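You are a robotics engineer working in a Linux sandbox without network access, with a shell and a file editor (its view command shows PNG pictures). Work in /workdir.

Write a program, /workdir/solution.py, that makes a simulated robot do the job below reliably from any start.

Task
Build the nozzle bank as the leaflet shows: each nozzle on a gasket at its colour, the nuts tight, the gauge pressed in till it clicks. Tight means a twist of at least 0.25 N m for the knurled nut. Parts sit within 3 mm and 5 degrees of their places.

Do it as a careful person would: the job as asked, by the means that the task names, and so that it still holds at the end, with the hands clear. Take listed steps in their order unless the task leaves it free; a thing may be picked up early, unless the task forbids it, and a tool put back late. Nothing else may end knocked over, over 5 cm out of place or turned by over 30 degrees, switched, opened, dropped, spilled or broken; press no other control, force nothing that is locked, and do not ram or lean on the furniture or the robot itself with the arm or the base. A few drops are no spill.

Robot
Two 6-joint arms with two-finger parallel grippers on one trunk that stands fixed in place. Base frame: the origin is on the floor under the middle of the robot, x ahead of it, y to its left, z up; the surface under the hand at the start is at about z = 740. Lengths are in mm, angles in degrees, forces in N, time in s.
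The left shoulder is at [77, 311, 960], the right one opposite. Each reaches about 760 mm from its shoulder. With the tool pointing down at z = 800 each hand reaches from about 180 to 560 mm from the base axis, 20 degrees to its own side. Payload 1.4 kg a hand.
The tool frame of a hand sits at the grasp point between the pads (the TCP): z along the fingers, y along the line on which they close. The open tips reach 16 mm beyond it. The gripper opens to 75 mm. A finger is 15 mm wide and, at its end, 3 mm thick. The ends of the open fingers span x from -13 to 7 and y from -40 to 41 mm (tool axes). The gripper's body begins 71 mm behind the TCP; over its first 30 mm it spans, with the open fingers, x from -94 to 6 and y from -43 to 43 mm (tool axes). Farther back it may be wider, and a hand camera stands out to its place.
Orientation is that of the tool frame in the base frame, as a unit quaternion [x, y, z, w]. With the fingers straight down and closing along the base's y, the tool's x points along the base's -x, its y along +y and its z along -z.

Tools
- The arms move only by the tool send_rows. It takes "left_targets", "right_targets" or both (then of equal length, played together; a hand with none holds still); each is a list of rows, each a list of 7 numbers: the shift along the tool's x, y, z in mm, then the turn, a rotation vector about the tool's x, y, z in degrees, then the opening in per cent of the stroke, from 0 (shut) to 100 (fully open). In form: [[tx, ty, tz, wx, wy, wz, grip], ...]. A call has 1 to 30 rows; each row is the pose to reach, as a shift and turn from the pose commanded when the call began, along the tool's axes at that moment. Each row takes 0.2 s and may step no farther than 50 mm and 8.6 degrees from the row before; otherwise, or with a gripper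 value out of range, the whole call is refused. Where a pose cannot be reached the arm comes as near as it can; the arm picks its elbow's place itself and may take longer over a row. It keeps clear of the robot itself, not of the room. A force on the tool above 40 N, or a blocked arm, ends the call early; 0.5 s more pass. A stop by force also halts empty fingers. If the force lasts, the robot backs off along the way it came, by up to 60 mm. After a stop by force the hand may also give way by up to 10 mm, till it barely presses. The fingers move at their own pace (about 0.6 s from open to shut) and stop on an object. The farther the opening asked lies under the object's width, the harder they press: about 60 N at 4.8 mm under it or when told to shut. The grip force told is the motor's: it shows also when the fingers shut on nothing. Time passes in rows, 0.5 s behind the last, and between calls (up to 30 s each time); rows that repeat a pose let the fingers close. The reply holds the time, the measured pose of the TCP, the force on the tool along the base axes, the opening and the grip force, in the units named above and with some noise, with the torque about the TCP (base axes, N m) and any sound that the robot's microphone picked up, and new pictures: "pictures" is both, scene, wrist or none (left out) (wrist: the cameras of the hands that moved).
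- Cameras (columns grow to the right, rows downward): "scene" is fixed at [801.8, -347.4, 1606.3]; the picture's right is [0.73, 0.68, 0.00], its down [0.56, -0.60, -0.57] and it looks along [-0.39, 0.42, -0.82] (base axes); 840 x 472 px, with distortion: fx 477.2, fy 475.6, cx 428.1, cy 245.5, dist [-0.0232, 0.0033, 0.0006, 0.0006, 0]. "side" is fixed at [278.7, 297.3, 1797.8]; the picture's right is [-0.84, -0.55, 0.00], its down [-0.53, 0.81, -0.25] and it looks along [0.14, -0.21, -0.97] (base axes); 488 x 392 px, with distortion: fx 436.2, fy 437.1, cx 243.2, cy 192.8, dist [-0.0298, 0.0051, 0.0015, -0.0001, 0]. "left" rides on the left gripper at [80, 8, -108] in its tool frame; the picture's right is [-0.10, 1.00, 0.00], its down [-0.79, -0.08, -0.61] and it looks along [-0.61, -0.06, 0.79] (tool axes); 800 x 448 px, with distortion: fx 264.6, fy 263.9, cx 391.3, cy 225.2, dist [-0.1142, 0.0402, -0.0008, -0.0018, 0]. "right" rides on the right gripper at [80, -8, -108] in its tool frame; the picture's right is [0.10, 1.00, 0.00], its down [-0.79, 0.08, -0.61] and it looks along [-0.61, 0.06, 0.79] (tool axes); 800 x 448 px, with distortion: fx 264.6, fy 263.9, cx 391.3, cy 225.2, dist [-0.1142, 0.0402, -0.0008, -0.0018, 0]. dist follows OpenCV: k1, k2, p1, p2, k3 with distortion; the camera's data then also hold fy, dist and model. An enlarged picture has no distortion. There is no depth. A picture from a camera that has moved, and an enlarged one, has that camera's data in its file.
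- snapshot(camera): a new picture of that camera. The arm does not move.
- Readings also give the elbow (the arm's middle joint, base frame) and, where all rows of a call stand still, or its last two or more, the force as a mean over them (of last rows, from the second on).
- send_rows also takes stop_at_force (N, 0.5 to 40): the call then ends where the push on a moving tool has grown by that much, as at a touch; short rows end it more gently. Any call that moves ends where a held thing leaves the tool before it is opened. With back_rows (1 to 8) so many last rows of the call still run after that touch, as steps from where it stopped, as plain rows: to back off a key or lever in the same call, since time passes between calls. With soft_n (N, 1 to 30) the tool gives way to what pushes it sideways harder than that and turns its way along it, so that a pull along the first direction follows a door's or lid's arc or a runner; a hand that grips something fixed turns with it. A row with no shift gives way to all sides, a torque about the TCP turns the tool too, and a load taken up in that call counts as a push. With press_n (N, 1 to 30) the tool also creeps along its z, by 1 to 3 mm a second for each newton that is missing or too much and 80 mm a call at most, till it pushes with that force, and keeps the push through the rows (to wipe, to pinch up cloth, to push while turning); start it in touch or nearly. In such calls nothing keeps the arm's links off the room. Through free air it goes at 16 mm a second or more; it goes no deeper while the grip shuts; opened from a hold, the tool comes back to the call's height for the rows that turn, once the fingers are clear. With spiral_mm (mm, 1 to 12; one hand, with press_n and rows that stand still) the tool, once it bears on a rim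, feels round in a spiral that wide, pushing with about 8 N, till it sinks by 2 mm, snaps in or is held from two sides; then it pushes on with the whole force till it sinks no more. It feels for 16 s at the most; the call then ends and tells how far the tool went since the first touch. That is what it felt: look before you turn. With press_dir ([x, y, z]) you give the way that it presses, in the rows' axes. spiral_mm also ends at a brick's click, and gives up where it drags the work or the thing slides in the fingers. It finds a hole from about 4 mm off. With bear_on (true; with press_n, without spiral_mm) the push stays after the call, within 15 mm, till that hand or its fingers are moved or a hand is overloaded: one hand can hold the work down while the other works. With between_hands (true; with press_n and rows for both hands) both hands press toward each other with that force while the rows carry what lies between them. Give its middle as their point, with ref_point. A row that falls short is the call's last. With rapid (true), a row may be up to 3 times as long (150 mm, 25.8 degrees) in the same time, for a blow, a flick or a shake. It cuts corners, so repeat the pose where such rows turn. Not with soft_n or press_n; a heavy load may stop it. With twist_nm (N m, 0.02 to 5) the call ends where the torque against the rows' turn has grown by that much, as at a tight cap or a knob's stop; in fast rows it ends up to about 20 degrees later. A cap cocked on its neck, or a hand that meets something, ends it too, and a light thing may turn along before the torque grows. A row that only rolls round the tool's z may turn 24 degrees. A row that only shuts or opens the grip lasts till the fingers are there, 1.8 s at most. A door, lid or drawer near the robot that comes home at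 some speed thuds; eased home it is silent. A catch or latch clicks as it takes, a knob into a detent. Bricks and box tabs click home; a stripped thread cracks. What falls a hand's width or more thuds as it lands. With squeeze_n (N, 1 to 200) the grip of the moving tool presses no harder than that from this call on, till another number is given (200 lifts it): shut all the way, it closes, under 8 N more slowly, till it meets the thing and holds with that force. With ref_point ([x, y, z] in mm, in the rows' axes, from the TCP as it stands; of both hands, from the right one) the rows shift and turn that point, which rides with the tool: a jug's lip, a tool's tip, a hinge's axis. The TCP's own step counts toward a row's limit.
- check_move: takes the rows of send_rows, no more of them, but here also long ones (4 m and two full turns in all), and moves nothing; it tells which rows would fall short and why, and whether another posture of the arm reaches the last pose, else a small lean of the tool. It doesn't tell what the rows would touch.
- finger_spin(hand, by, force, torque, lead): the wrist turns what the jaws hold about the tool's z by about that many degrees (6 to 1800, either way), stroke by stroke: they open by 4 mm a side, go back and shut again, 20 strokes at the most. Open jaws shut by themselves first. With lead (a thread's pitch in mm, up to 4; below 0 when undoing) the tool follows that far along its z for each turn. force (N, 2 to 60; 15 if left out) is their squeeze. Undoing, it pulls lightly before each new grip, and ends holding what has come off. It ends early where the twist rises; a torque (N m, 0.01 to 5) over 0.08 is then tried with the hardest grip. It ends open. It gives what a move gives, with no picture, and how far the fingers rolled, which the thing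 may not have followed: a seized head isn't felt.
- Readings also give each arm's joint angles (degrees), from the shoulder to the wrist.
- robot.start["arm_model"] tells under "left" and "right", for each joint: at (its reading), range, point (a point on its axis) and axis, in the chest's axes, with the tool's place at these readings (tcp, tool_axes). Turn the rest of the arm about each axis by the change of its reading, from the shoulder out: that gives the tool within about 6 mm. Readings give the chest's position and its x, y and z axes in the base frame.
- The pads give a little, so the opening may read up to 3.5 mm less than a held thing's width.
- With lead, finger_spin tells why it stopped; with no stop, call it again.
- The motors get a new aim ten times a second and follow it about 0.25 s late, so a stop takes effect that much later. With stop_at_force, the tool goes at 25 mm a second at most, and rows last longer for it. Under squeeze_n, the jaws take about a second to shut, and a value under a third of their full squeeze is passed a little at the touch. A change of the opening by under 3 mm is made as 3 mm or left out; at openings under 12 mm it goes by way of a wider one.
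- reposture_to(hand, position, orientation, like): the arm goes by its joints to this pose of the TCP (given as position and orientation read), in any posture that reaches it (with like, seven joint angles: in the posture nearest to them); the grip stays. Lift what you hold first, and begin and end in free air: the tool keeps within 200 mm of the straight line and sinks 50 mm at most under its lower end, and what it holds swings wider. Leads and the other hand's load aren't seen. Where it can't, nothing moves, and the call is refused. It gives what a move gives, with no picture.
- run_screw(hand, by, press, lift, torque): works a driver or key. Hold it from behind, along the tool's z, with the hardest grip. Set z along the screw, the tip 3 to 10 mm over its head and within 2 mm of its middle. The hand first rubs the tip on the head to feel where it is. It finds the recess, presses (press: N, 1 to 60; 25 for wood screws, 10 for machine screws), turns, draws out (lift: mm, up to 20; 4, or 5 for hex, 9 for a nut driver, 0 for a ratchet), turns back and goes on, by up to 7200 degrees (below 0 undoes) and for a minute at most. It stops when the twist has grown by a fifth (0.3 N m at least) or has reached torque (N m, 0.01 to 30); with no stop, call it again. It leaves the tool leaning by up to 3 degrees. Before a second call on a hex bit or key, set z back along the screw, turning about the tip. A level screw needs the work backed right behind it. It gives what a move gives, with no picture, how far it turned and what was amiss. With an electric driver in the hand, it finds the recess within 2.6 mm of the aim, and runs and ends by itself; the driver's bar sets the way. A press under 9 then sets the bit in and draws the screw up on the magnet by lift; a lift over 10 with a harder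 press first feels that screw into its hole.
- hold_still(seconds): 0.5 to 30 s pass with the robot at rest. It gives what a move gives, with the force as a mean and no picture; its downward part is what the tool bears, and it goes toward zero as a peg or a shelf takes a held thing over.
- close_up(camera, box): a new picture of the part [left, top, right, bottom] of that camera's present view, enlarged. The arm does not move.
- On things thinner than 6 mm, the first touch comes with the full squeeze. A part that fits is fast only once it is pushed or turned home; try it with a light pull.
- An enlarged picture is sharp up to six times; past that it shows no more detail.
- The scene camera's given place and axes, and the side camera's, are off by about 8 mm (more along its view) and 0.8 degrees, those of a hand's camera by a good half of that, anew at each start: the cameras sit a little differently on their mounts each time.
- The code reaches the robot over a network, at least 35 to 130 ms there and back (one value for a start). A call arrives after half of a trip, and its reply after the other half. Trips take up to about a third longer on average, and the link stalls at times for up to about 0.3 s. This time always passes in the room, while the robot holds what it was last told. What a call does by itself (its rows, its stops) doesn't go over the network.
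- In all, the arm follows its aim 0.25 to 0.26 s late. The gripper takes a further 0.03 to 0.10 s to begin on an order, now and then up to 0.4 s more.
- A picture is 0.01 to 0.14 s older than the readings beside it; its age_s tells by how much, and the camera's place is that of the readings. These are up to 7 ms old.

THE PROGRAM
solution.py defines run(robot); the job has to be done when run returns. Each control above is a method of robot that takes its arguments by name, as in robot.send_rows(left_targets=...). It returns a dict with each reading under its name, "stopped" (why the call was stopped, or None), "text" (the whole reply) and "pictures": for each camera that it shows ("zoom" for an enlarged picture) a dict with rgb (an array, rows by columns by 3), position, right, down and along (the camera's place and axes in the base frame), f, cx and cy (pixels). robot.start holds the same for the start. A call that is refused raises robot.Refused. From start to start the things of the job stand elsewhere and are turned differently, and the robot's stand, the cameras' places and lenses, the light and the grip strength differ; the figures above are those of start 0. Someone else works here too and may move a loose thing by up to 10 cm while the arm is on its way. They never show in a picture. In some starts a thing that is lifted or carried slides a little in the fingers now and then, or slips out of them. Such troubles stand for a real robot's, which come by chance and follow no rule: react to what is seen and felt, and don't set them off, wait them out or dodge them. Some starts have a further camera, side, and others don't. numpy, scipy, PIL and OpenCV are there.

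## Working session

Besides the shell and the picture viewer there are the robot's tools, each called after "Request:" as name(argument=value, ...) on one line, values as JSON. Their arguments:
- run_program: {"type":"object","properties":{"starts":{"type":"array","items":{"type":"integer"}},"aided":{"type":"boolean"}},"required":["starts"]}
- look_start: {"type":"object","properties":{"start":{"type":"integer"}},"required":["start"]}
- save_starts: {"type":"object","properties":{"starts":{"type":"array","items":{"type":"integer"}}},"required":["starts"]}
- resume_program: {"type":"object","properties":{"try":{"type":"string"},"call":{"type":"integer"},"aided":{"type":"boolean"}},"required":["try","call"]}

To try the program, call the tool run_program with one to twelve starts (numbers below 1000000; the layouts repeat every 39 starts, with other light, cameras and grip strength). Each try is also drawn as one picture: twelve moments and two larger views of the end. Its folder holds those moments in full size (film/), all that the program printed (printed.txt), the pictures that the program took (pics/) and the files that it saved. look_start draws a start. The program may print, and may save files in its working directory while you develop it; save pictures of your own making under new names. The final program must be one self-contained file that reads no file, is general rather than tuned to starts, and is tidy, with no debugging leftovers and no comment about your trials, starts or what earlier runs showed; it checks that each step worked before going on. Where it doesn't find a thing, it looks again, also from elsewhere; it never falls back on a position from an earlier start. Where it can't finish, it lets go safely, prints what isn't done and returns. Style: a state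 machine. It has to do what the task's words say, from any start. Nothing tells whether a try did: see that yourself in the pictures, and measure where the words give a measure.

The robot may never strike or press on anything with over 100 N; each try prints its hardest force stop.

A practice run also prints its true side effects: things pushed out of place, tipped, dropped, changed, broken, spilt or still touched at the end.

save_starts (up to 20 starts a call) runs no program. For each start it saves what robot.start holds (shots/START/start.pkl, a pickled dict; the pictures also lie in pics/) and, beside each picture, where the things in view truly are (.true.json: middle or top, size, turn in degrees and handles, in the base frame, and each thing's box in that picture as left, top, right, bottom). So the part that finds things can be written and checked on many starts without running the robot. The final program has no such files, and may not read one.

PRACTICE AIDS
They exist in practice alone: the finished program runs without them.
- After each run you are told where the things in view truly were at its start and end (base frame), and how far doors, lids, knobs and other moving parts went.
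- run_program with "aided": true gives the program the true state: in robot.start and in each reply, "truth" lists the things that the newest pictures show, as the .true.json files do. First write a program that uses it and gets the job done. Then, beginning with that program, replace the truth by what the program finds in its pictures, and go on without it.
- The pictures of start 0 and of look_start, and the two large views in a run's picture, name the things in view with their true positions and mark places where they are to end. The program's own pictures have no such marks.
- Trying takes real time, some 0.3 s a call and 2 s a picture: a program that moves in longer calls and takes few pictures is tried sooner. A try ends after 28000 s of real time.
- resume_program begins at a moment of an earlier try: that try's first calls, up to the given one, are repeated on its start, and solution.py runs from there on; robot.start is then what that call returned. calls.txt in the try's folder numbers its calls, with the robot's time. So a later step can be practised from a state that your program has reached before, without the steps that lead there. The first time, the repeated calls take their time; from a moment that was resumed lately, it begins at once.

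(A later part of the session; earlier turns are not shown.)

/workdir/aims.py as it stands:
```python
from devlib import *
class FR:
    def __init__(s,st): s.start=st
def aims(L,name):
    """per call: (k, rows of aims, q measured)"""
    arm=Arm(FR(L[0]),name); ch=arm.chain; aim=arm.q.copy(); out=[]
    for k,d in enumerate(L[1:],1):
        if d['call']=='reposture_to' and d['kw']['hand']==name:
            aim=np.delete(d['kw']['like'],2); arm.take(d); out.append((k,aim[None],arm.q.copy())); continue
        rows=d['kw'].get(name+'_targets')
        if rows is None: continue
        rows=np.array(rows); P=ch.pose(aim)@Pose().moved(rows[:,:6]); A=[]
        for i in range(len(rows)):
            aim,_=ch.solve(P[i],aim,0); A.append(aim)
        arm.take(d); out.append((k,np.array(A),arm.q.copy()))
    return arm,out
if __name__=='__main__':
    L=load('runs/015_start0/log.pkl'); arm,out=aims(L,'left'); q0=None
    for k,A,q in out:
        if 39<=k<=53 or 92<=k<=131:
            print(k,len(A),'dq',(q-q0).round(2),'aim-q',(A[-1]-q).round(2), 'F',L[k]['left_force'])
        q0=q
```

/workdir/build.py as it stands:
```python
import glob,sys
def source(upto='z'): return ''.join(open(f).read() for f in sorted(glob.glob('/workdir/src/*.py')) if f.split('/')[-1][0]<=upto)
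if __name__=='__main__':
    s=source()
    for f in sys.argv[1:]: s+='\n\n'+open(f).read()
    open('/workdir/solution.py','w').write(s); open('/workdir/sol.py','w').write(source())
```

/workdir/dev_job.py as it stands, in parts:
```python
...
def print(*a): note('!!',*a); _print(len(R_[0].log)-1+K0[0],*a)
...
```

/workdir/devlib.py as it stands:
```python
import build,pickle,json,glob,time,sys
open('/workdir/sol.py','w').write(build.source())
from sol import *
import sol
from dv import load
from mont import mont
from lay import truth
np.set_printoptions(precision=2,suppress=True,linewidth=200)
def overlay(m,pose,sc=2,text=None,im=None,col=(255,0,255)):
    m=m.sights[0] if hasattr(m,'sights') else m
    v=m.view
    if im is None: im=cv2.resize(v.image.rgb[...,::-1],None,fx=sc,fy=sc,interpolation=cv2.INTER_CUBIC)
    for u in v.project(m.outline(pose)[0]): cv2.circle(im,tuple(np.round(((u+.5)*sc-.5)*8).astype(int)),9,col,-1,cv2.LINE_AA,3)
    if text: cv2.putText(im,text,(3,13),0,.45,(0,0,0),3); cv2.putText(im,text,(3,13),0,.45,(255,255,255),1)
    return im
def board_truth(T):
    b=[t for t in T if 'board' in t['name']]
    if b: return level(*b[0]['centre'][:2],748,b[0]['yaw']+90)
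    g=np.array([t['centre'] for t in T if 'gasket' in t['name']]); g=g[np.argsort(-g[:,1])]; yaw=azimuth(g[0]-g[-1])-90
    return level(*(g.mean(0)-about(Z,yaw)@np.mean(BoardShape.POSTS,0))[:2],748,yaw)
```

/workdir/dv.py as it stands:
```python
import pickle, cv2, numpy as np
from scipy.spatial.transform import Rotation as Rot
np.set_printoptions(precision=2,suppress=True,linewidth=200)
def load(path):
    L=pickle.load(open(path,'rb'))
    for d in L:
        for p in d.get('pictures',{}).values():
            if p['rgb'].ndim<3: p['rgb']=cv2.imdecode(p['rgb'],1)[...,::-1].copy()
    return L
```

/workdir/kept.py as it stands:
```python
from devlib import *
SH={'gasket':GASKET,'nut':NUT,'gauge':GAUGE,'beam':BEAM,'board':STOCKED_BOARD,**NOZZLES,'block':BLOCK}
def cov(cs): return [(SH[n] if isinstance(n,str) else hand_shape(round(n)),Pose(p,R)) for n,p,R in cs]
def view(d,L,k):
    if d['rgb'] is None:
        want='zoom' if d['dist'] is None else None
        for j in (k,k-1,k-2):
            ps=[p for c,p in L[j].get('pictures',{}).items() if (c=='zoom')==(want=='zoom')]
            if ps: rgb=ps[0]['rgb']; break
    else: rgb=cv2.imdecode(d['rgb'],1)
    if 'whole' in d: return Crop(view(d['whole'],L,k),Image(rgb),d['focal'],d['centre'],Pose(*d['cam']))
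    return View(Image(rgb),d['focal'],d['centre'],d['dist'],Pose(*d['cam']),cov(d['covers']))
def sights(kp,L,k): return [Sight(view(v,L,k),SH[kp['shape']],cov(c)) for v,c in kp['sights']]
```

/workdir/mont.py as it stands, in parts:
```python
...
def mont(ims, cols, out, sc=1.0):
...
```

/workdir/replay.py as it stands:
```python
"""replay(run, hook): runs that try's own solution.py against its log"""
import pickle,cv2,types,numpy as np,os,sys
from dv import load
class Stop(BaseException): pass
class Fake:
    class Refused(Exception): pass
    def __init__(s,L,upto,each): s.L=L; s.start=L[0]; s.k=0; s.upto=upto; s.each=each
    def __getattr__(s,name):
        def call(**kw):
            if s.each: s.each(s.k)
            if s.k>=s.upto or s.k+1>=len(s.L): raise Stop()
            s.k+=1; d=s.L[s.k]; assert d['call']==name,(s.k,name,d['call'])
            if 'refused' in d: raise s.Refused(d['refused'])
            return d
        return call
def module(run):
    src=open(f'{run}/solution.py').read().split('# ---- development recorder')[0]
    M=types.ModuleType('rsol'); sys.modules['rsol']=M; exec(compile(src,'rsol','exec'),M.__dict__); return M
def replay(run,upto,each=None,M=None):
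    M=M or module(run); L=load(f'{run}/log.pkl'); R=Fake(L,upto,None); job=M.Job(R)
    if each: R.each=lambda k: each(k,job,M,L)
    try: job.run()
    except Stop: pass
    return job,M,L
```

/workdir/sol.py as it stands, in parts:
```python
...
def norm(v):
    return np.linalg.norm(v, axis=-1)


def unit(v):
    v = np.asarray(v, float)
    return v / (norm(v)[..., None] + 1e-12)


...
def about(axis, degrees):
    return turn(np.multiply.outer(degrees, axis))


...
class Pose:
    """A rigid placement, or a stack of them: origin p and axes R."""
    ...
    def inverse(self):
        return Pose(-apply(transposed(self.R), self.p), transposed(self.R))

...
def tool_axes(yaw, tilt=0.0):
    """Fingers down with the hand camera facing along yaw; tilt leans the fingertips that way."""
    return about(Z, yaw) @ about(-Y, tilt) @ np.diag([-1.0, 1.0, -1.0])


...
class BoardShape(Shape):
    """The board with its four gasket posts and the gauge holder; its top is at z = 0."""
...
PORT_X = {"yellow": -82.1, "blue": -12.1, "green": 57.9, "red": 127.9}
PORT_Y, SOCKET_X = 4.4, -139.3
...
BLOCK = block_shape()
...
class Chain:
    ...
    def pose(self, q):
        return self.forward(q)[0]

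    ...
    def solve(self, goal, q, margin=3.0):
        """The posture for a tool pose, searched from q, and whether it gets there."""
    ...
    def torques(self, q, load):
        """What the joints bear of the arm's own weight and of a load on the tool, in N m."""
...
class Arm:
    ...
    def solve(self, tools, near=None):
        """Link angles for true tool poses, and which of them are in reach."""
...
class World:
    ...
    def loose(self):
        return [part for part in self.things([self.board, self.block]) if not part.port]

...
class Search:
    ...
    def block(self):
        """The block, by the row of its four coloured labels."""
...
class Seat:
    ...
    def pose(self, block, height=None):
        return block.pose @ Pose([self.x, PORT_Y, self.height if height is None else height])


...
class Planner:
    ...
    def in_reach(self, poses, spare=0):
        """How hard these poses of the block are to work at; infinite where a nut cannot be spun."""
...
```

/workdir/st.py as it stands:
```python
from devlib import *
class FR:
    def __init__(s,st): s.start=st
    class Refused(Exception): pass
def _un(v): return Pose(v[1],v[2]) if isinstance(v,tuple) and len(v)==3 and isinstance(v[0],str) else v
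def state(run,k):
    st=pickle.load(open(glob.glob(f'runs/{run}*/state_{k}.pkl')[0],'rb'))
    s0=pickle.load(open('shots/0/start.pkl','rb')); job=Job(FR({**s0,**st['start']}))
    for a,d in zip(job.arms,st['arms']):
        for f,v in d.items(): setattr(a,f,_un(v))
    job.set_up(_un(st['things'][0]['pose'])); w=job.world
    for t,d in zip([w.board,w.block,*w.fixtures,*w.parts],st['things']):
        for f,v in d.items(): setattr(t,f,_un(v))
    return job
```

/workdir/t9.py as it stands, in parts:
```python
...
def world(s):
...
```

View /workdir/v/a.png

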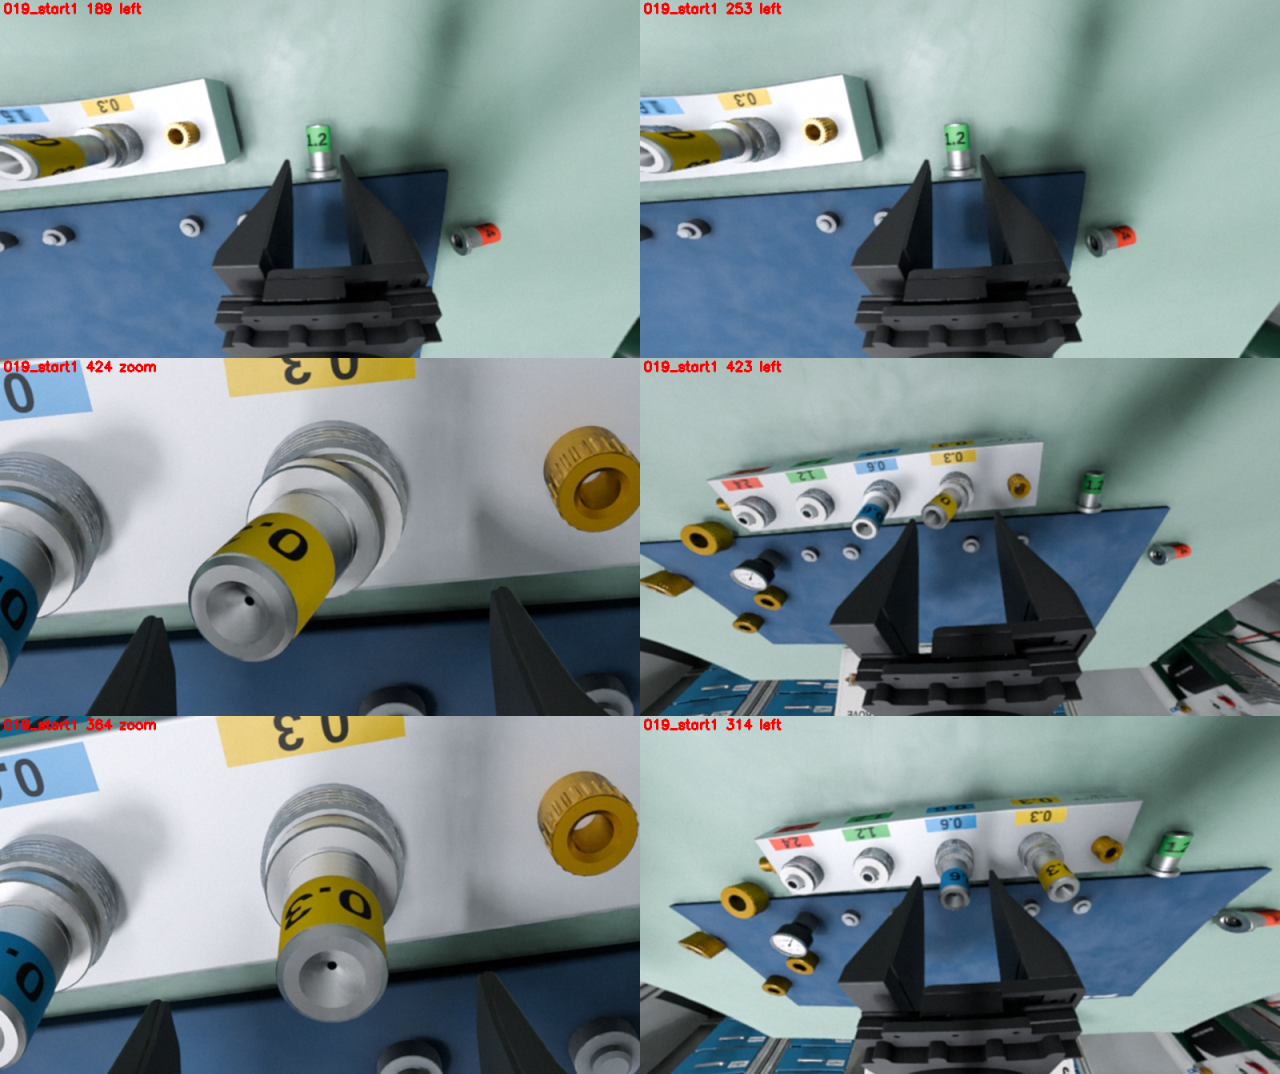

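```bash
cd /workdir; cat > calls.py <<'E'
import pickle,sys,numpy as np
from devlib import *
from aims import aims
def dump(run,name,a,b):
    L=pickle.load(open(glob.glob(f'runs/{run}*')[0]+'/log.pkl','rb'))
    for d in L: d.setdefault('pictures',{})
    arm,out=aims([d for d in L],name)
    np.set_printoptions(precision=1)
    for k,A,q in out:
        if a<=k<=b:
            d=L[k]; print(k,len(A),'q',q,'aim-q',A[-1]-q,'p',d[name+'_position'],'F',d[name+'_force'],'M',d[name+'_moment'],'w',d[name+'_grip_width'],(d['stopped'] or '')[:50],d.get('heard') or '')
if __name__=='__main__':
    for s in sys.argv[1:]:
        run,name,a,b=s.split(':'); print('==',s); dump(run,name,int(a),int(b))
E
python3 calls.py 019_start0:left:50:57 019_start0:left:104:112 019_start2:right:42:52 019_start2:right:102:108 019_start2:right:153:162 019_start3:right:43:49
```

```text
== 019_start0:left:50:57
50 5 q [24.4 65.8 41.3 50.5 84.9 -8.2] aim-q [ 0.3  0.3  1.  -1.   0.   0.4] p [569.9, 59.2, 814.4] F [-7.5, 4.5, 0.5] M [0.0, 0.02, -0.05] w 46.0  
51 5 q [24.4 68.8 38.1 51.4 84.7 -8.2] aim-q [ 0.2  0.6  1.  -1.3 -0.3  0.2] p [571.9, 57.4, 802.5] F [-7.8, 4.8, 0.2] M [0.03, -0.01, 0.0] w 46.0  
52 3 q [24.4 69.2 37.3 51.8 84.5 -8.2] aim-q [ 0.2  0.2  1.8 -1.7 -0.1  0.2] p [572.3, 56.9, 802.6] F [-8.1, 3.9, 1.5] M [-0.07, -0.18, -0.03] w 31.5  
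53 23 q [24.2 67.5 39.7 56.2 85.1 -8.1] aim-q [  0.2 -12.6  -3.5  -3.3  -1.5   0. ] p [551.8, 70.1, 803.6] F [-8.6, 3.1, -4.3] M [0.09, -0.31, 0.01] w 31.5 stopped in row 23 (left hand): the force on the to 
54 11 q [24.3 66.4 42.  54.5 85.1 -8. ] aim-q [  0.3 -11.1  -5.1  -2.2  -1.3   0.1] p [550.7, 69.3, 803.2] F [-7.2, 2.6, -2.6] M [0.03, -0.11, 0.02] w 31.5  
55 3 q [24.3 66.4 42.  54.5 85.1 -8. ] aim-q [  0.3 -11.1  -5.1  -2.2  -1.3   0.1] p [550.6, 69.2, 803.0] F [0.0, -0.1, 1.1] M [0.02, -0.04, 0.0] w 45.5  
56 9 q [23.9 58.6 46.6 56.8 84.8 -8.1] aim-q [ -0.1 -14.1   0.4  -3.9  -1.5  -0.5] p [541.1, 77.0, 849.3] F [6.2, -2.9, 0.0] M [-0.02, -0.08, 0.05] w 45.5  
57 1 q [23.9 58.6 46.6 56.8 84.8 -8.1] aim-q [ -0.1 -14.1   0.4  -4.   -1.5  -0.5] p [541.1, 77.0, 849.4] F [6.4, -4.4, -0.4] M [0.02, -0.08, 0.07] w 45.5  
== 019_start0:left:104:112
104 5 q [25.3 62.8 49.6 48.5 92.7 11.8] aim-q [ 0.5 -9.9 -4.3 -3.  -0.7 -0.4] p [549.7, 67.3, 801.6] F [-13.8, 7.0, 0.1] M [0.0, -0.08, 0.07] w 45.5  
105 3 q [25.3 63.2 48.7 49.2 92.6 11.9] aim-q [  0.5 -10.4  -3.3  -3.7  -0.6  -0.5] p [549.8, 66.7, 801.7] F [-6.1, 3.0, 1.4] M [-0.21, -0.11, 0.03] w 31.5  
106 26 q [25.3 61.8 35.9 63.2 93.3 11.9] aim-q [  0.3 -21.4   3.4 -11.1  -1.4   0.1] p [550.1, 69.2, 870.3] F [-9.1, 5.0, -17.2] M [0.11, -0.13, 0.0] w 31.5  
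107 1 q [25.3 61.8 35.8 63.2 93.3 11.9] aim-q [  0.3 -21.5   3.5 -11.1  -1.4   0.1] p [550.2, 69.1, 870.4] F [-8.5, 5.0, -17.4] M [0.14, -0.11, -0.03] w 31.5  
108 28 q [ 53.9  25.3  98.7  40.5 101.6  36. ] aim-q [  2.8 -18.    2.2 -12.2   8.   -2.7] p [302.2, -18.4, 868.7] F [2.2, -1.6, -16.1] M [0.1, -0.05, 0.0] w 31.5  
109 1 q [ 53.9  25.2  98.7  40.5 101.6  36. ] aim-q [  2.8 -18.    2.1 -12.2   8.   -2.7] p [302.2, -18.4, 868.9] F [3.5, -3.2, -15.5] M [0.14, -0.03, -0.01] w 31.5  
110 28 q [ 53.5  32.6 106.2  25.2 100.3  35.8] aim-q [ 0.3 -9.   0.3 -8.   7.6 -3.7] p [301.8, -19.6, 794.6] F [-4.7, 6.9, 3.3] M [-0.04, -0.07, -0.02] w 31.5  
111 3 q [ 53.6  32.5 106.3  25.2 100.3  35.8] aim-q [ 0.2 -8.9  0.3 -8.   7.5 -3.6] p [301.4, -19.9, 795.0] F [0.7, -0.7, 0.5] M [0.01, 0.02, 0.03] w 45.5  
112 9 q [ 55.1  25.6 107.4  32.1 101.8  37.3] aim-q [  1.3 -11.4   2.2  -8.2   8.1  -3.1] p [285.4, -9.9, 832.0] F [0.7, 0.6, -2.7] M [-0.04, -0.02, -0.06] w 45.5  
== 019_start2:right:42:52
42 5 q [ 21.3  64.8  42.7  49.3 101.5  26. ] aim-q [ 0.2  1.1 -0.5 -0.4  0.1 -0.2] p [595.2, -107.0, 818.6] F [-16.0, -6.4, -0.6] M [0.05, -0.01, -0.05] w 46.1  
43 5 q [ 21.5  65.1  42.5  48.5 101.5  25.8] aim-q [ 0.1  1.3 -1.1  0.7  0.1 -0. ] p [598.1, -103.7, 818.1] F [-14.3, -5.8, -1.4] M [0.05, -0.1, -0.03] w 46.1  
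44 5 q [ 21.6  65.2  42.2  48.7 101.7  25.8] aim-q [-0.   1.2 -0.8  0.5 -0.  -0.1] p [598.0, -103.5, 818.5] F [-9.2, -2.7, 1.2] M [0.04, -0.07, 0.0] w 46.1  
45 5 q [ 21.4  68.4  38.7  50.3 101.8  25.8] aim-q [-0.1  1.1 -0.2 -0.3  0.  -0.3] p [599.0, -105.0, 805.0] F [-9.5, -4.8, -0.5] M [0.06, 0.01, 0.0] w 46.1  
46 6 q [ 21.6  65.2  41.7  49.1 101.9  25.8] aim-q [-0.   1.2 -0.2  0.1 -0.2 -0.1] p [598.6, -103.4, 820.9] F [3.4, 1.9, 1.5] M [0.01, 0.05, -0.02] w 46.1  
47 5 q [ 21.6  65.3  42.6  48.7 102.   25.9] aim-q [-0.1  1.  -0.5  0.2 -0.3 -0.1] p [595.9, -104.4, 815.0] F [-13.5, -4.5, 0.6] M [0.0, -0.06, -0.04] w 46.1  
48 5 q [ 21.6  65.4  42.   49.3 102.   25.8] aim-q [-0.   1.  -0.5  0.  -0.2 -0.1] p [596.1, -104.7, 817.3] F [-8.9, -3.5, 0.5] M [0.0, -0.02, -0.01] w 46.1  
49 5 q [ 21.5  67.9  39.8  49.6 102.   25.8] aim-q [-0.2  1.6 -1.2  0.5 -0.2 -0.3] p [598.4, -105.2, 805.1] F [-9.5, -3.8, 0.9] M [-0.02, -0.01, -0.07] w 46.1  
50 6 q [ 21.5  65.8  41.4  49.5 101.7  26. ] aim-q [ 0.1  0.6  0.2 -0.2  0.  -0.3] p [597.2, -104.2, 816.8] F [10.7, 4.5, 0.4] M [-0.1, 0.09, -0.08] w 46.1  
51 5 q [ 21.4  68.3  39.1  50.2 101.9  25.8] aim-q [-0.2  1.2 -0.5 -0.1  0.  -0.4] p [598.4, -105.0, 804.7] F [-14.7, -5.3, 0.4] M [0.04, -0.04, -0.03] w 46.1  
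52 9 q [ 21.5  67.8  38.4  53.6 101.9  25.9] aim-q [ 0.1 -1.6 -0.   0.1  0.1 -0.1] p [588.7, -107.9, 809.5] F [8.3, 3.7, -1.3] M [0.03, -0.01, -0.02] w 46.1  
== 019_start2:right:102:108
102 5 q [ 21.5  65.5  41.   50.  101.6  25.6] aim-q [-0.   1.3 -0.7 -0.2  0.  -0. ] p [596.8, -103.9, 820.3] F [-8.9, -3.8, 1.0] M [0.02, 0.05, -0.01] w 46.1  
103 6 q [ 21.4  68.8  38.   49.7 101.7  25.6] aim-q [-0.1  1.2 -0.5  0.   0.3 -0.2] p [603.1, -103.3, 805.6] F [-10.0, -3.1, -0.5] M [0.02, -0.02, -0.02] w 46.1  
104 3 q [ 21.4  69.3  37.1  50.5 102.1  25.5] aim-q [-0.1  0.7  0.4 -0.7 -0.1 -0.1] p [603.3, -104.7, 805.5] F [-1.5, -0.8, 2.3] M [0.03, -0.09, -0.03] w 31.5  
105 23 q [ 21.5  68.2  38.6  51.7 101.9  26.5] aim-q [  0.1 -13.3  -3.7  -0.7   1.9  -0.9] p [594.7, -105.5, 806.4] F [-4.7, -2.3, -3.4] M [0.08, 0.0, 0.02] w 31.5 stopped in row 19 (right hand): the force on the t 
106 11 q [ 21.6  67.7  39.8  50.6 102.   26.5] aim-q [  0.2 -12.3  -4.8   0.3   2.   -0.7] p [594.9, -104.8, 806.3] F [9.6, 3.5, 0.7] M [0.06, 0.09, 0.01] w 31.5  
107 3 q [ 21.6  67.6  39.8  50.6 102.   26.5] aim-q [  0.2 -12.2  -4.9   0.3   2.   -0.7] p [594.7, -104.7, 806.1] F [4.1, 0.3, -0.8] M [0.04, -0.01, 0.03] w 45.4  
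108 9 q [ 22.6  59.5  45.8  53.  102.3  27.2] aim-q [  0.7 -14.7  -1.   -1.4   3.   -0.2] p [575.3, -102.2, 848.6] F [6.6, 3.6, -0.3] M [0.06, 0.0, 0.05] w 45.4  
== 019_start2:right:153:162
153 5 q [ 22.4  64.7  43.5  50.9 105.7  37.3] aim-q [  0.  -11.2  -4.5  -0.7   1.5  -0.7] p [588.2, -102.7, 815.8] F [-7.5, -3.5, 0.8] M [0.03, -0.01, -0.02] w 46.1  
154 5 q [ 22.2  66.4  42.5  50.6 105.8  37.2] aim-q [-0.2 -9.8 -6.5  0.4  1.7 -1. ] p [590.4, -104.5, 805.0] F [-8.1, -2.9, 2.5] M [0.0, 0.0, -0.07] w 46.1  
155 3 q [ 22.2  66.4  42.4  50.7 106.   37.1] aim-q [-0.2 -9.8 -6.4  0.2  1.5 -0.9] p [590.2, -105.4, 805.1] F [-6.3, -1.7, 1.8] M [-0.15, 0.11, -0.12] w 31.4  
156 22 q [ 22.3  66.7  30.5  62.9 106.5  36.8] aim-q [  0.5 -20.1  -3.1  -7.8   3.2  -0.3] p [588.0, -107.3, 854.7] F [-7.5, -3.4, -17.3] M [-0.09, 0.1, -0.02] w 31.4  
157 1 q [ 22.3  66.7  30.5  62.9 106.5  36.8] aim-q [  0.4 -20.1  -3.1  -7.8   3.2  -0.3] p [588.0, -107.2, 854.7] F [-5.6, -3.1, -16.3] M [-0.09, 0.08, -0.02] w 31.4  
158 30 q [ 23.9  65.1  41.4  57.3 107.8  38.8] aim-q [ 35.3 -46.5  43.7  -9.9  22.   40.7] p [568.5, -101.1, 818.1] F [-14.2, -5.8, -5.6] M [-0.18, -0.06, -0.12] w 31.4 stopped in row 3 (right hand): the force on the to 
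159 11 q [ 24.   65.   42.   56.9 107.9  38.9] aim-q [ 34.7 -44.8  43.8 -11.2  20.2  40.6] p [568.3, -101.0, 817.0] F [5.1, 3.3, 3.9] M [-0.17, 0.13, -0.1] w 31.4  
160 3 q [ 24.1  64.9  41.9  56.8 108.   38.9] aim-q [ 34.6 -44.7  43.8 -11.1  20.1  40.6] p [568.4, -100.1, 817.6] F [1.5, 0.5, 1.2] M [-0.06, 0.03, -0.03] w 45.3  
161 9 q [ 25.2  60.8  42.3  62.8 108.   40.5] aim-q [ 38.6 -44.2  38.   -5.4  23.7  44.7] p [548.9, -96.5, 849.8] F [9.1, 5.0, 0.7] M [0.02, 0.05, 0.05] w 45.3  
162 1 q [ 25.2  60.8  42.3  62.8 108.   40.5] aim-q [ 38.6 -44.2  38.   -5.4  23.8  44.7] p [548.8, -96.5, 849.7] F [8.9, 4.0, 0.0] M [0.03, 0.03, -0.02] w 45.3  
== 019_start3:right:43:49
43 5 q [26.8 64.1 42.7 52.8 97.7 30.7] aim-q [-0.   1.2 -0.6  0.1 -0.1 -0.2] p [558.2, -47.8, 822.1] F [-8.1, -5.0, -0.3] M [0.0, -0.05, -0.04] w 46.0  
44 6 q [26.8 67.  40.4 52.8 97.7 30.8] aim-q [-0.1  0.9 -0.2 -0.1  0.1 -0.2] p [560.7, -47.1, 806.9] F [-8.8, -4.7, 0.3] M [0.04, -0.04, -0.04] w 46.0  
45 3 q [26.8 67.1 40.2 52.8 97.8 30.7] aim-q [-0.1  0.8  0.1 -0.1  0.  -0.1] p [561.5, -46.8, 807.1] F [5.0, 2.8, 3.5] M [0.13, -0.13, 0.01] w 31.5  
46 25 q [26.8 66.5 40.5 58.  97.2 31.7] aim-q [  0.  -13.3  -5.2  -0.7   0.7  -0.6] p [541.5, -54.7, 807.8] F [-14.5, -8.1, -5.4] M [0.48, -0.33, -0.14] w 31.7 stopped in row 21 (right hand): the arm was blocke 
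47 11 q [26.9 65.7 42.2 56.8 97.3 31.6] aim-q [  0.1 -12.6  -5.8   0.    0.8  -0.4] p [540.9, -54.4, 807.2] F [-14.8, -9.1, -3.2] M [0.57, -0.31, -0.07] w 31.5  
48 3 q [26.9 65.7 40.5 57.  97.3 31.5] aim-q [  0.1 -12.6  -4.1  -0.2   0.7  -0.3] p [547.0, -51.4, 815.7] F [-3.7, -1.4, -0.2] M [0.09, 0.04, 0.01] w 45.6  
49 9 q [27.9 59.4 41.5 60.3 97.6 31.8] aim-q [  0.5 -15.3  -1.4  -0.7   1.5   0.3] p [538.4, -45.9, 866.2] F [5.2, 2.4, -1.1] M [0.06, 0.0, 0.08] w 45.6  
```

```bash
cd /workdir; python3 calls.py 019_start2:right:288:300 019_start1:left:377:392 | cut -c1-220; python3 - <<'E'
import pickle
L=pickle.load(open('runs/019_start2/log.pkl','rb')); print(L[296]['text'][:1500])
E
python3 - <<'E'
import pickle,numpy as np
L=pickle.load(open('/workdir/runs/019_start1/log.pkl','rb'))
last=None
for k,d in enumerate(L):
    for t in d.get('truth') or []:
        if 'yellow nozzle' in t['name'] and 180<k<430:
            c=(t['centre'],t['tilt'])
            if c!=last: print(k,c)
            last=c
E
```

```text
== 019_start2:right:288:300
288 5 q [ 23.3  62.8  43.3  55.4 103.3  26. ] aim-q [-0.1  1.1 -0.6 -0.4 -0.4 -0.1] p [568.9, -102.4, 830.2] F [-8.9, -3.5, 0.8] M [-0.03, 0.04, -0.03] w 46.1  
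289 6 q [ 23.1  64.7  42.7  54.2 103.3  25.9] aim-q [-0.3  1.5 -1.2 -0.3 -0.2 -0.2] p [572.3, -102.4, 816.6] F [-9.1, -2.7, -0.2] M [-0.03, 0.01, -0.04] w 46.1  
290 3 q [ 23.1  65.2  41.6  55.  103.6  25.8] aim-q [-0.3  1.  -0.2 -1.1 -0.4 -0.2] p [572.8, -103.5, 816.7] F [-9.7, -2.0, 0.1] M [-0.03, -0.08, -0.04] w 31.7  
291 20 q [ 23.2  59.7  44.8  58.6 104.1  26. ] aim-q [ 0.  -7.9 -2.9 -3.   1.6 -0.2] p [557.6, -110.6, 849.3] F [15.1, 6.7, -15.8] M [-0.12, 0.07, -0.02] w 31.7  
292 1 q [ 23.2  59.7  44.8  58.6 104.1  25.9] aim-q [ 0.  -7.9 -2.9 -3.   1.6 -0.1] p [557.5, -110.6, 849.1] F [13.2, 5.5, -15.9] M [-0.09, 0.04, -0.05] w 31.7  
293 30 q [ 59.2  33.   87.3  51.  114.1  73.6] aim-q [ 0.1 -5.6 -3.5 -2.5  3.1  0.9] p [305.3, 54.2, 867.7] F [1.2, 0.9, -15.8] M [-0.12, 0.15, 0.08] w 31.5  
294 1 q [ 59.1  32.9  87.3  51.  114.1  73.6] aim-q [ 0.2 -5.5 -3.5 -2.5  3.1  1. ] p [305.5, 54.2, 868.0] F [1.0, -0.2, -17.7] M [-0.07, 0.11, 0.03] w 31.4  
295 1 q [ 59.1  32.9  87.3  51.  114.1  73.6] aim-q [ 0.2 -5.5 -3.5 -2.5  3.1  0.9] p [305.5, 54.3, 868.1] F [0.8, 0.8, -17.9] M [-0.1, 0.1, 0.02] w 31.4  
296 26 q [ 61.1  37.   96.9  36.4 118.   75.4] aim-q [-0.1  0.4  0.1 -0.5  0.4  0.3] p [301.2, 54.4, 804.9] F [2.1, 3.5, 0.1] M [-0.22, 0.21, 0.04] w 31.4  
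297 11 q [ 61.2  37.1  96.9  36.  118.5  75.4] aim-q [-0.1  0.6  0.6 -0.6 -0.1  0.5] p [302.3, 54.9, 804.6] F [0.6, 0.0, 1.7] M [-0.25, 0.28, 0.07] w 31.4  
298 11 q [ 61.2  37.   97.1  35.5 119.   75.4] aim-q [-0.   1.   1.  -0.5 -0.6  0.6] p [304.3, 55.6, 805.2] F [2.5, 3.3, 0.0] M [-0.36, 0.28, -0.06] w 31.5  
299 11 q [ 61.4  36.8  97.6  34.8 119.6  75.5] aim-q [-0.1  1.6  1.  -0.3 -1.3  0.8] p [304.9, 55.3, 805.2] F [1.2, 0.9, -0.1] M [-0.24, 0.17, 0.09] w 31.5  
300 11 q [ 61.4  36.7  97.8  34.4 119.9  75.5] aim-q [-0.   2.   1.3 -0.4 -1.6  1. ] p [305.7, 55.4, 805.5] F [1.0, 2.7, -1.1] M [-0.34, 0.23, 0.06] w 31.5  
== 019_start1:left:377:392
377 1 q [16.4 40.1 98.1 57.1 84.5 14. ] aim-q [-0.1  0.9 -0.4 -0.6 -0.2  0.2] p [334.6, 191.6, 800.3] F [-2.4, 0.7, 1.1] M [0.04, 0.04, -0.06] w 33.9  
378 5 q [ 16.2  42.2 100.7  52.   84.6  14. ] aim-q [ 0.2  0.7  0.6 -0.6  0.   0.4] p [331.4, 193.7, 776.6] F [1.4, 1.3, 2.0] M [0.03, 0.08, -0.04] w 33.9  
379 7 q [ 16.4  44.1 103.3  47.6  84.6  14.2] aim-q [ 0.2  0.8  0.3 -0.5  0.2  0.4] p [324.1, 194.9, 756.2] F [1.2, 0.1, 1.8] M [-0.02, 0.07, -0.03] w 33.9  
380 3 q [ 16.5  44.  103.6  47.4  84.7  14.3] aim-q [ 0.2  0.8  0.  -0.2  0.2  0.3] p [323.1, 194.9, 755.5] F [0.7, 0.8, 2.4] M [-0.07, -0.05, -0.01] w 26.6  
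381 3 q [ 16.5  44.1 103.6  47.4  84.7  14.3] aim-q [ 0.2  0.8  0.  -0.2  0.2  0.3] p [323.0, 195.0, 755.3] F [-0.8, 0.6, 0.9] M [-0.04, 0.04, -0.03] w 32.6  
382 9 q [ 16.6  42.  102.2  52.3  84.7  14.4] aim-q [-0.1 -0.7 -0.7  0.6  0.2  0. ] p [320.7, 194.8, 775.6] F [0.4, 0.9, -2.4] M [-0.08, -0.02, -0.07] w 32.6  
383 1 q [ 16.5  42.1 102.3  52.2  84.6  14.3] aim-q [ 0.  -0.2  0.   0.2  0.1  0.1] p [320.7, 195.3, 775.2] F [-0.3, -0.3, -0.3] M [0.0, -0.01, -0.02] w 32.6  
384 10 q [-17.3  14.1  97.   75.   89.6   2.1] aim-q [-0.1 -0.6 -0.2  0.3  0.4 -0.3] p [314.1, 376.3, 949.4] F [1.5, -1.4, -2.2] M [-0.07, -0.06, 0.05] w 74.7  
385 1 q [-17.3  14.1  97.   75.1  89.6   2.1] aim-q [-0.1 -0.6 -0.1  0.2  0.4 -0.3] p [313.8, 376.2, 949.7] F [-0.6, -1.4, -2.2] M [-0.02, -0.06, 0.03] w 74.7  
386 7 q [ -0.5  21.8 105.9  79.2  87.3   3.4] aim-q [ 0.6  0.6  0.4  0.5 -0.5  0.4] p [260.8, 291.3, 908.7] F [-3.0, 0.8, 1.3] M [0.11, -0.08, -0.01] w 50.7  
387 1 q [ -0.5  21.8 105.9  79.2  87.3   3.4] aim-q [ 0.6  0.6  0.3  0.5 -0.6  0.4] p [260.7, 291.3, 908.7] F [-0.2, 0.8, 1.1] M [0.06, -0.09, -0.04] w 50.7  
388 9 q [-29.8  35.5  77.2  68.5  90.1  -0.7] aim-q [-0.4  0.7 -0.6 -0.2  0.5 -0.4] p [383.7, 486.5, 896.3] F [-3.3, -2.7, -0.5] M [-0.07, 0.03, 0.05] w 31.0  
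389 1 q [-29.8  35.5  77.2  68.5  90.1  -0.7] aim-q [-0.4  0.7 -0.6 -0.2  0.4 -0.4] p [383.6, 486.6, 896.3] F [-3.7, -3.5, -0.3] M [-0.08, 0.03, 0.05] w 31.0  
390 6 q [-15.6  39.2  64.4  60.4  89.7  -1.7] aim-q [ 0.5  1.  -0.8 -0.5 -0.  -0.3] p [506.1, 424.9, 921.9] F [-6.6, -1.0, -2.0] M [-0.02, 0.01, 0.04] w 70.1  
391 1 q [-15.6  39.2  64.4  60.4  89.7  -1.7] aim-q [ 0.5  1.  -0.8 -0.5 -0.  -0.3] p [506.1, 424.9, 921.9] F [-5.7, -1.6, -1.8] M [-0.02, 0.03, 0.06] w 70.1  
392 8 q [ -0.1  22.   96.3  43.2  85.4 -15.4] aim-q [ 0.2 -0.9  0.3 -0.2 -0.4 -0.7] p [459.3, 298.9, 900.0] F [5.6, 0.9, -0.1] M [0.02, 0.08, 0.08] w 59.7  
time_s: 622.2
left_position: [252.8, 469.0, 980.3]
left_orientation: [-0.261, 0.965, 0.035, -0.013]
left_force: [2.0, 0.7, 0.9]
left_moment: [0.04, -0.04, -0.02]
left_grip_width: 35.0
left_finger_force: 0.1
left_joint angles: [-37.3, 5.8, 0.0, 98.6, 75.5, 94.2, -7.1]
left_elbow: [97.0, 328.3, 1222.9]
right_position: [301.2, 54.4, 804.9]
right_orientation: [0.14, 0.957, -0.013, 0.254]
right_force: [2.1, 3.5, 0.1]
right_moment: [-0.22, 0.21, 0.04]
right_grip_width: 31.4
right_finger_force: 57.0
right_joint angles: [61.2, 37.0, 0.0, 96.9, 36.5, 118.0, 75.4]
right_elbow: [145.9, -143.1, 1171.2]
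right hand out of reach, approached as far as the arm can: row 25 (row 25: the arm would meet the robot's body; short by 5.0 mm and 1.0 degrees)
right joints allow a turn about the tool's z of: [40.0, 0.0]
chest position: [-0.2, 0.1, 960.1]
chest axes: [[1.0, 0.0, 0.0], [0.0, 1.0, 0.0], [0.0, 0.0, 1.0]]
stops so far: 2, the hardest at 40 N
181 ([308.0, 47.0, 815.0], 0)
307 ([310.0, 45.0, 876.0], 1)
309 ([311.0, 48.0, 886.0], 1)
311 ([311.0, 48.0, 815.0], 0)
365 ([309.0, 39.0, 817.0], 20)
```

View /workdir/runs/019_start3/film.png

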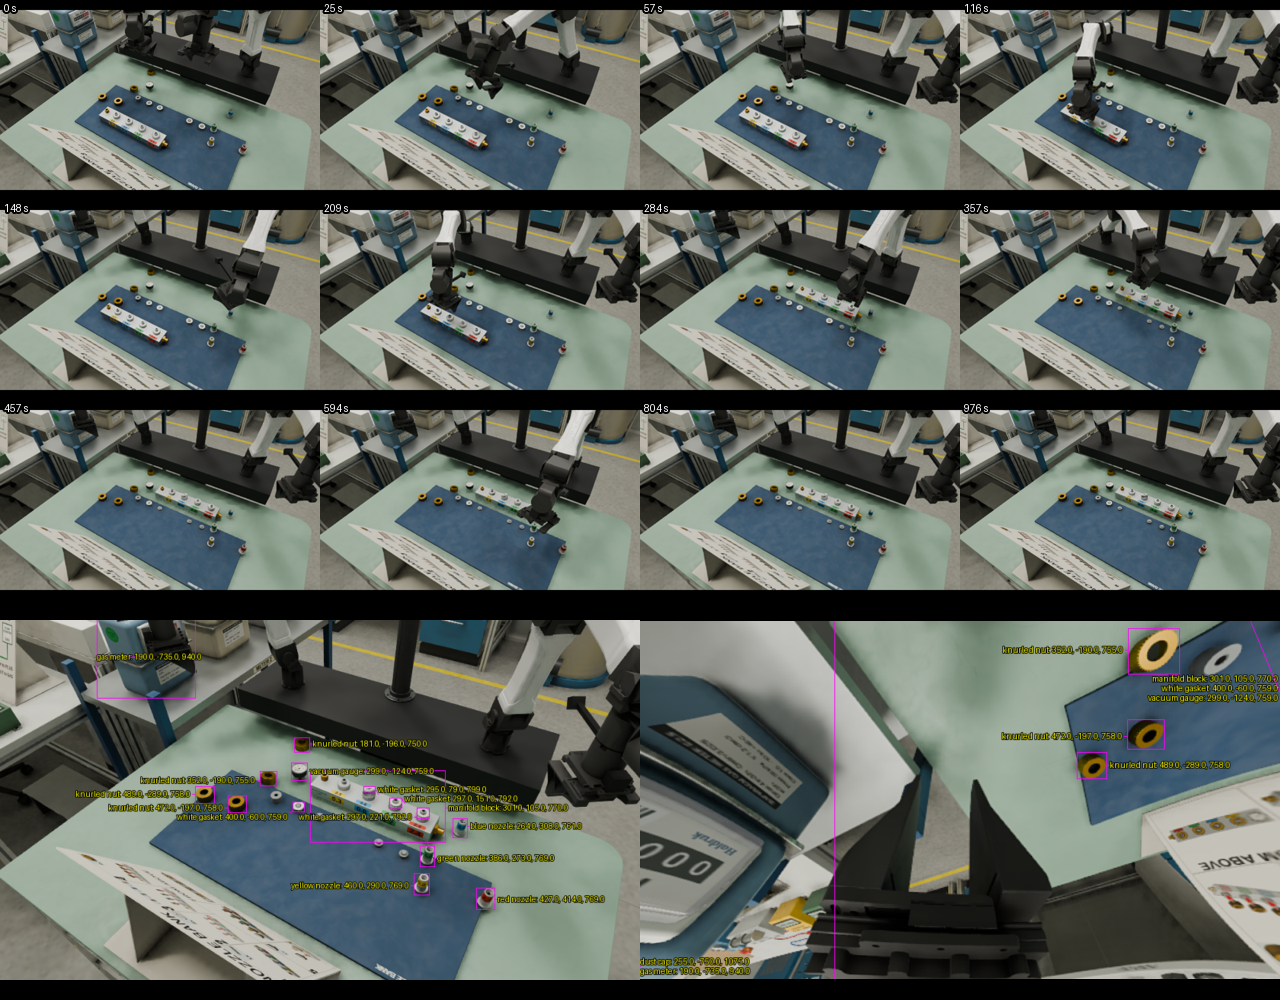

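```bash
cd /workdir; cat > t14.py <<'E'
from st import *
for run,k in (('019_start0',197),('019_start3',210),('019_start3',256),('019_start1',474)):
    j=state(run,k); w=j.world; print(run,k,'block',w.block.pose.p,round(w.block.pose.tilt,1),w.fixtures[0].pose.p)
    for g in w.gaskets: print('  ',g.port,g.pose.p,round(g.pose.tilt),w.block.pose.inverse()(g.pose.p))
j=state('019_start1',297); w=j.world; print(w.block.pose.p,w.block.pose.tilt,w.fixtures[0].pose.p,j.planner.in_reach(w.block.pose))
E
python3 t14.py
cat > t15.py <<'E'
from t9 import *
for s in range(29):
    W,A=world(s); b=W.block.pose; g=b([PORT_X['blue'],PORT_Y,0]); o=[]
    for a in A:
        r=norm((g-a.base)[:2]); best=r
        for d in range(-45,46,15):
            u=about(Z,d)@unit((a.base-g)*[1,1,0]); ds=np.arange(0,150,5.)
            hull=b(BLOCK.hull)[None]+ds[:,None,None]*u+Z
            room=W.room(hull,W.loose()); stands=W.board.pose([*BoardShape.POSTS,BoardShape.HOLDER])
            ok=room>10; n=np.argmin(ok) if not ok.all() else len(ok)
            if n: best=min(best,norm((g+ds[n-1]*u-a.base)[:2]))
        o.append(f'{a.name} {r:.0f}->{best:.0f}')
    print(s,b.p[:2].round(),round(b.yaw),o)
E
python3 t15.py
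```

```text
019_start0 197 block [301.04 -41.02 740.19] 0.5 [ 1.67 -1.19 -0.34]
   None [450.61  -7.47 757.  ] 0 [-74.97 133.81  15.88]
   None [450.89 -69.58 757.  ] 0 [-15.55 151.88  15.57]
   yellow [328.43  36.62 790.01] 1 [-82.1   4.4  50. ]
   None [710.12 296.02 744.4 ] 38 [-440.15  295.33    2.87]
019_start3 210 block [289.5   95.85 740.53] 0.2 [-12.41  -0.61   0.53]
   red [283.69 223.81 790.23] 0 [127.9   4.4  50. ]
   None [386.74 -56.96 757.  ] 0 [-153.84  -95.67   15.98]
   None [644.15 367.88 745.54] 26 [ 268.33 -357.47    5.06]
   green [284.42 153.81 790.39] 0 [57.9  4.4 50. ]
019_start3 256 block [289.49  95.48 740.96] 0.4 [-11.55  -0.68   1.68]
   red [283.32 223.5  790.44] 0 [127.9   4.4  50. ]
   None [387.17 -57.2  757.  ] 0 [-153.81  -96.08   14.82]
   None [178.27 642.54 741.41] 11 [548.27 105.09   3.22]
   green [284.1  153.51 790.71] 0 [57.9  4.4 50. ]
019_start1 474 block [306.38 -30.18 740.6 ] 0.6 [-3.15  1.09  0.11]
   blue [310.16 -17.95 790.61] 1 [-12.1   4.4  50. ]
   red [ 311.46 -157.94  790.89] 1 [127.9   4.4  50. ]
   green [310.81 -87.94 790.75] 1 [57.9  4.4 50. ]
   None [ 384.17 -649.6   737.81] 14 [620.11  72.01  -4.75]
[304.   -32.91 740.86] 4.578152947663605 [-3.16  0.99 -0.1 ] 0.19873769581300943
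0 [570.  45.] -104 ['left 572->512', 'right 627->572']
1 [534. 127.] -88 ['left 504->480', 'right 649->556']
2 [ 612. -100.] 84 ['left 684->563', 'right 578->554']
3 [568. -41.] 90 ['left 615->477', 'right 561->510']
4 [660.  89.] -84 ['left 635->548', 'right 724->638']
5 [546.  22.] -90 ['left 558->509', 'right 593->545']
6 [574. 269.] 74 ['left 508->428', 'right 754->615']
7 [544. -10.] -90 ['left 572->519', 'right 574->521']
8 [600. 146.] 87 ['left 561->491', 'right 689->551']
9 [593.  57.] -90 ['left 585->541', 'right 652->588']
10 [571.  38.] 87 ['left 576->464', 'right 602->514']
11 [667. 118.] -81 ['left 633->551', 'right 746->655']
12 [587.  89.] -106 ['left 571->475', 'right 667->528']
13 [493. 107.] -90 ['left 473->423', 'right 606->538']
14 [633. 209.] 104 ['left 581->541', 'right 757->635']
15 [632. 127.] -80 ['left 596->540', 'right 723->602']
16 [511.  33.] -96 ['left 523->460', 'right 572->524']
17 [651.  14.] -88 ['left 655->544', 'right 678->598']
18 [593. 158.] -90 ['left 553->514', 'right 714->679']
19 [529. 120.] -89 ['left 502->488', 'right 641->520']
20 [687.  12.] 88 ['left 690->571', 'right 690->586']
21 [493.  58.] -90 ['left 494->446', 'right 573->511']
22 [610.  66.] -99 ['left 599->515', 'right 672->538']
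23 [619. 155.] 72 ['left 572->548', 'right 708->686']
24 [533. 175.] 87 ['left 488->450', 'right 659->538']
25 [589. 215.] 99 ['left 535->464', 'right 728->589']
26 [589.  52.] -89 ['left 583->528', 'right 646->553']
27 [556. -15.] 60 ['left 584->492', 'right 560->474']
28 [593.  57.] -90 ['left 585->538', 'right 652->567']
```

```bash
cd /workdir; cat > t16.py <<'E'
from replay import *
import sys
np.set_printoptions(precision=1,suppress=True,linewidth=200)
def each(k,job,M,L):
    for a in job.arms:
        if a.held and a.held.shape is M.BLOCK:
            print(k,a.name,'q',a.q[1:4],'aim-q',(a.aim-a.q)[1:4],'tau15',a.chain.torques(a.q,15)[1:4],'F',L[k][a.name+'_force'],'z',L[k][a.name+'_position'][2],'r',round(M.norm((a.chain.pose(a.q).p-a.base)[:2])),(L[k]['stopped'] or '')[:20],flush=True)
replay(sys.argv[1],int(sys.argv[2]),each)
E
ls runs/019_start1 | head -5; (python3 t16.py runs/019_start1 58 > v/o1.txt; python3 t16.py runs/019_start3 101 >> v/o1.txt) & python3 t16.py runs/019_start0 112; wait; cat v/o1.txt
```

```text
calls.txt
film
film.png
log.pkl
notes.txt
52 left q [69.2 37.3 51.8] aim-q [ 0.3  1.6 -1.6] tau15 [21.8 10.3  1.5] F [-8.1, 3.9, 1.5] z 802.6 r 567 
Setback: the left arm was stopped: stopped in row 23 (left hand): the force on the tool passed its limit at 40 N (the readings are from after the stop); the commanded pose is now the measured one
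53 left q [67.5 39.7 56.2] aim-q [0. 0. 0.] tau15 [21.2  9.9  1.1] F [-8.6, 3.1, -4.3] z 803.6 r 543 stopped in row 23 (l
105 left q [63.2 48.7 49.2] aim-q [ 2.   0.5 -0.5] tau15 [21.  10.   1.3] F [-6.1, 3.0, 1.4] z 801.7 r 542 
106 left q [61.8 35.9 63.2] aim-q [-2.9 -5.1 -1.7] tau15 [20.9 10.1  1.3] F [-9.1, 5.0, -17.2] z 870.3 r 542 
107 left q [61.8 35.8 63.2] aim-q [-2.9 -5.  -1.8] tau15 [20.9 10.1  1.3] F [-8.5, 5.0, -17.4] z 870.4 r 542 
108 left q [25.3 98.7 40.5] aim-q [-4.4 -3.1 -2.2] tau15 [14.6  9.4  1.1] F [2.2, -1.6, -16.1] z 868.7 r 400 
109 left q [25.2 98.7 40.5] aim-q [-4.4 -3.1 -2.2] tau15 [14.6  9.4  1.1] F [3.5, -3.2, -15.5] z 868.9 r 400 
51 left q [63.  48.  59.2] aim-q [ 0.7  0.4 -0.4] tau15 [20.2  9.2  0.5] F [6.0, -2.3, 3.9] z 803.4 r 505 
52 left q [57.1 45.  67.8] aim-q [-7.1 -3.9  1.6] tau15 [19.6  9.3  0.5] F [11.5, -3.5, -16.7] z 866.0 r 495 
53 left q [57.2 44.9 67.9] aim-q [-7.1 -3.8  1.5] tau15 [19.6  9.3  0.5] F [2.7, -2.0, -18.0] z 865.7 r 495 
54 left q [32.7 84.6 54.5] aim-q [-5.8 -2.4  0.1] tau15 [15.7  9.1  0.5] F [4.4, -5.8, -15.9] z 878.7 r 415 
55 left q [32.6 84.6 54.5] aim-q [-5.8 -2.4  0.1] tau15 [15.7  9.1  0.5] F [4.1, -5.8, -15.7] z 878.8 r 415 
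45 right q [67.1 40.2 52.8] aim-q [ 0.8 -0.  -0. ] tau15 [21.6 10.3  1.4] F [5.0, 2.8, 3.5] z 807.1 r 562 
Setback: the right arm was stopped: stopped in row 21 (right hand): the arm was blocked; the commanded pose is now the measured one
46 right q [66.5 40.5 58. ] aim-q [0. 0. 0.] tau15 [21.1  9.8  1. ] F [-14.5, -8.1, -5.4] z 807.8 r 540 stopped in row 21 (r
94 right q [64.4 45.  54. ] aim-q [1.7 0.9 0.2] tau15 [21.   9.9  1.1] F [-0.3, 0.4, 2.1] z 806.4 r 542 
95 right q [57.  45.2 61. ] aim-q [-5.1 -5.4  0.7] tau15 [20.3 10.   1.2] F [9.1, 3.7, -16.1] z 868.7 r 528 
96 right q [57.  45.2 61. ] aim-q [-5.2 -5.3  0.6] tau15 [20.3 10.   1.2] F [8.9, 3.1, -16.3] z 868.7 r 528 
97 right q [37.9 78.6 53.1] aim-q [-2.8 -6.5  1.3] tau15 [17.   9.5  0.9] F [-5.5, -7.9, -16.5] z 868.3 r 453 
98 right q [37.9 78.5 53.1] aim-q [-2.8 -6.4  1.3] tau15 [17.   9.5  0.9] F [-1.1, -3.7, -17.2] z 868.6 r 453 
```

```bash
cd /workdir; cat > t17.py <<'E'
from t9 import *
W,A=world(20); a=A[0]
for r in (500,520,540,560,580,620,690):
    o=[]
    for lean in (0,10,20,30,40,45,50):
        t=Pose(a.base*[1,1,0]+[r,0,800],tool_axes(0,lean)); q,ok=a.solve(t); o.append(f"{a.chain.torques(q,15)[1]:.1f}/{q[2]:.0f}/{a.chain.torques(q,15)[3]:.1f}" if ok else '-')
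    print(r,o)
print(a.chain.low,a.chain.high)
E
python3 t17.py
```

```text
500 ['-', '20.0/51/0.4', '19.1/74/1.4', '18.2/91/2.2', '17.5/104/3.0', '17.1/110/3.4', '16.9/116/3.8']
520 ['-', '20.9/33/0.4', '19.9/65/1.4', '19.1/83/2.2', '18.3/98/3.0', '18.0/104/3.4', '17.7/110/3.8']
540 ['-', '-', '20.8/53/1.4', '19.9/75/2.2', '19.2/91/3.0', '18.8/98/3.4', '18.5/104/3.8']
560 ['-', '-', '21.7/37/1.4', '20.8/66/2.2', '20.0/84/3.0', '19.7/91/3.4', '19.4/97/3.8']
580 ['-', '-', '-', '21.6/55/2.2', '20.8/76/3.0', '20.5/84/3.4', '20.2/90/3.8']
620 ['-', '-', '-', '-', '22.5/56/3.0', '22.2/66/3.4', '21.8/75/3.8']
690 ['-', '-', '-', '-', '-', '-', '24.8/22/3.8']
[-148.  -88.    2.  -88.    2. -118.] [173. 118. 175.  88. 178. 118.]
```

```bash
cd /workdir; cat > kp.py <<'E'
"""kp.py RUN:k[:shape] ... overlays of kept fits"""
from kept import *
def over(run,ks,shape=None,cache={}):
    if run not in cache: cache.clear(); cache[run]=load(glob.glob(f'runs/{run}*')[0]+'/log.pkl')
    L=cache[run]; out=[]
    for k in ks:
        for kp in L[k].get('keep',[]):
            if (shape and kp['shape']!=shape) or (not shape and kp['shape']=='block'): continue
            s=sights(kp,L,k)[-1]; n=s.view.image.size[0]
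            out.append(overlay(s,Pose(*kp['pose']),400/n if n<500 else 1,f"{run[:3]}/{run[9:]} {k} {kp['shape']} {kp['score']:.2f}"))
    return out
if __name__=='__main__':
    ims=[]
    for a in sys.argv[1:]:
        run,ks,*sh=a.split(':'); ims+=over(run,map(int,ks.split(',')),*sh)
    mont(ims,3 if len(ims)>4 else 2,'v/a.png')
E
python3 kp.py 019_start1:72,96,116,134 019_start0:145 019_start3:154
```

```text
(no output)
```

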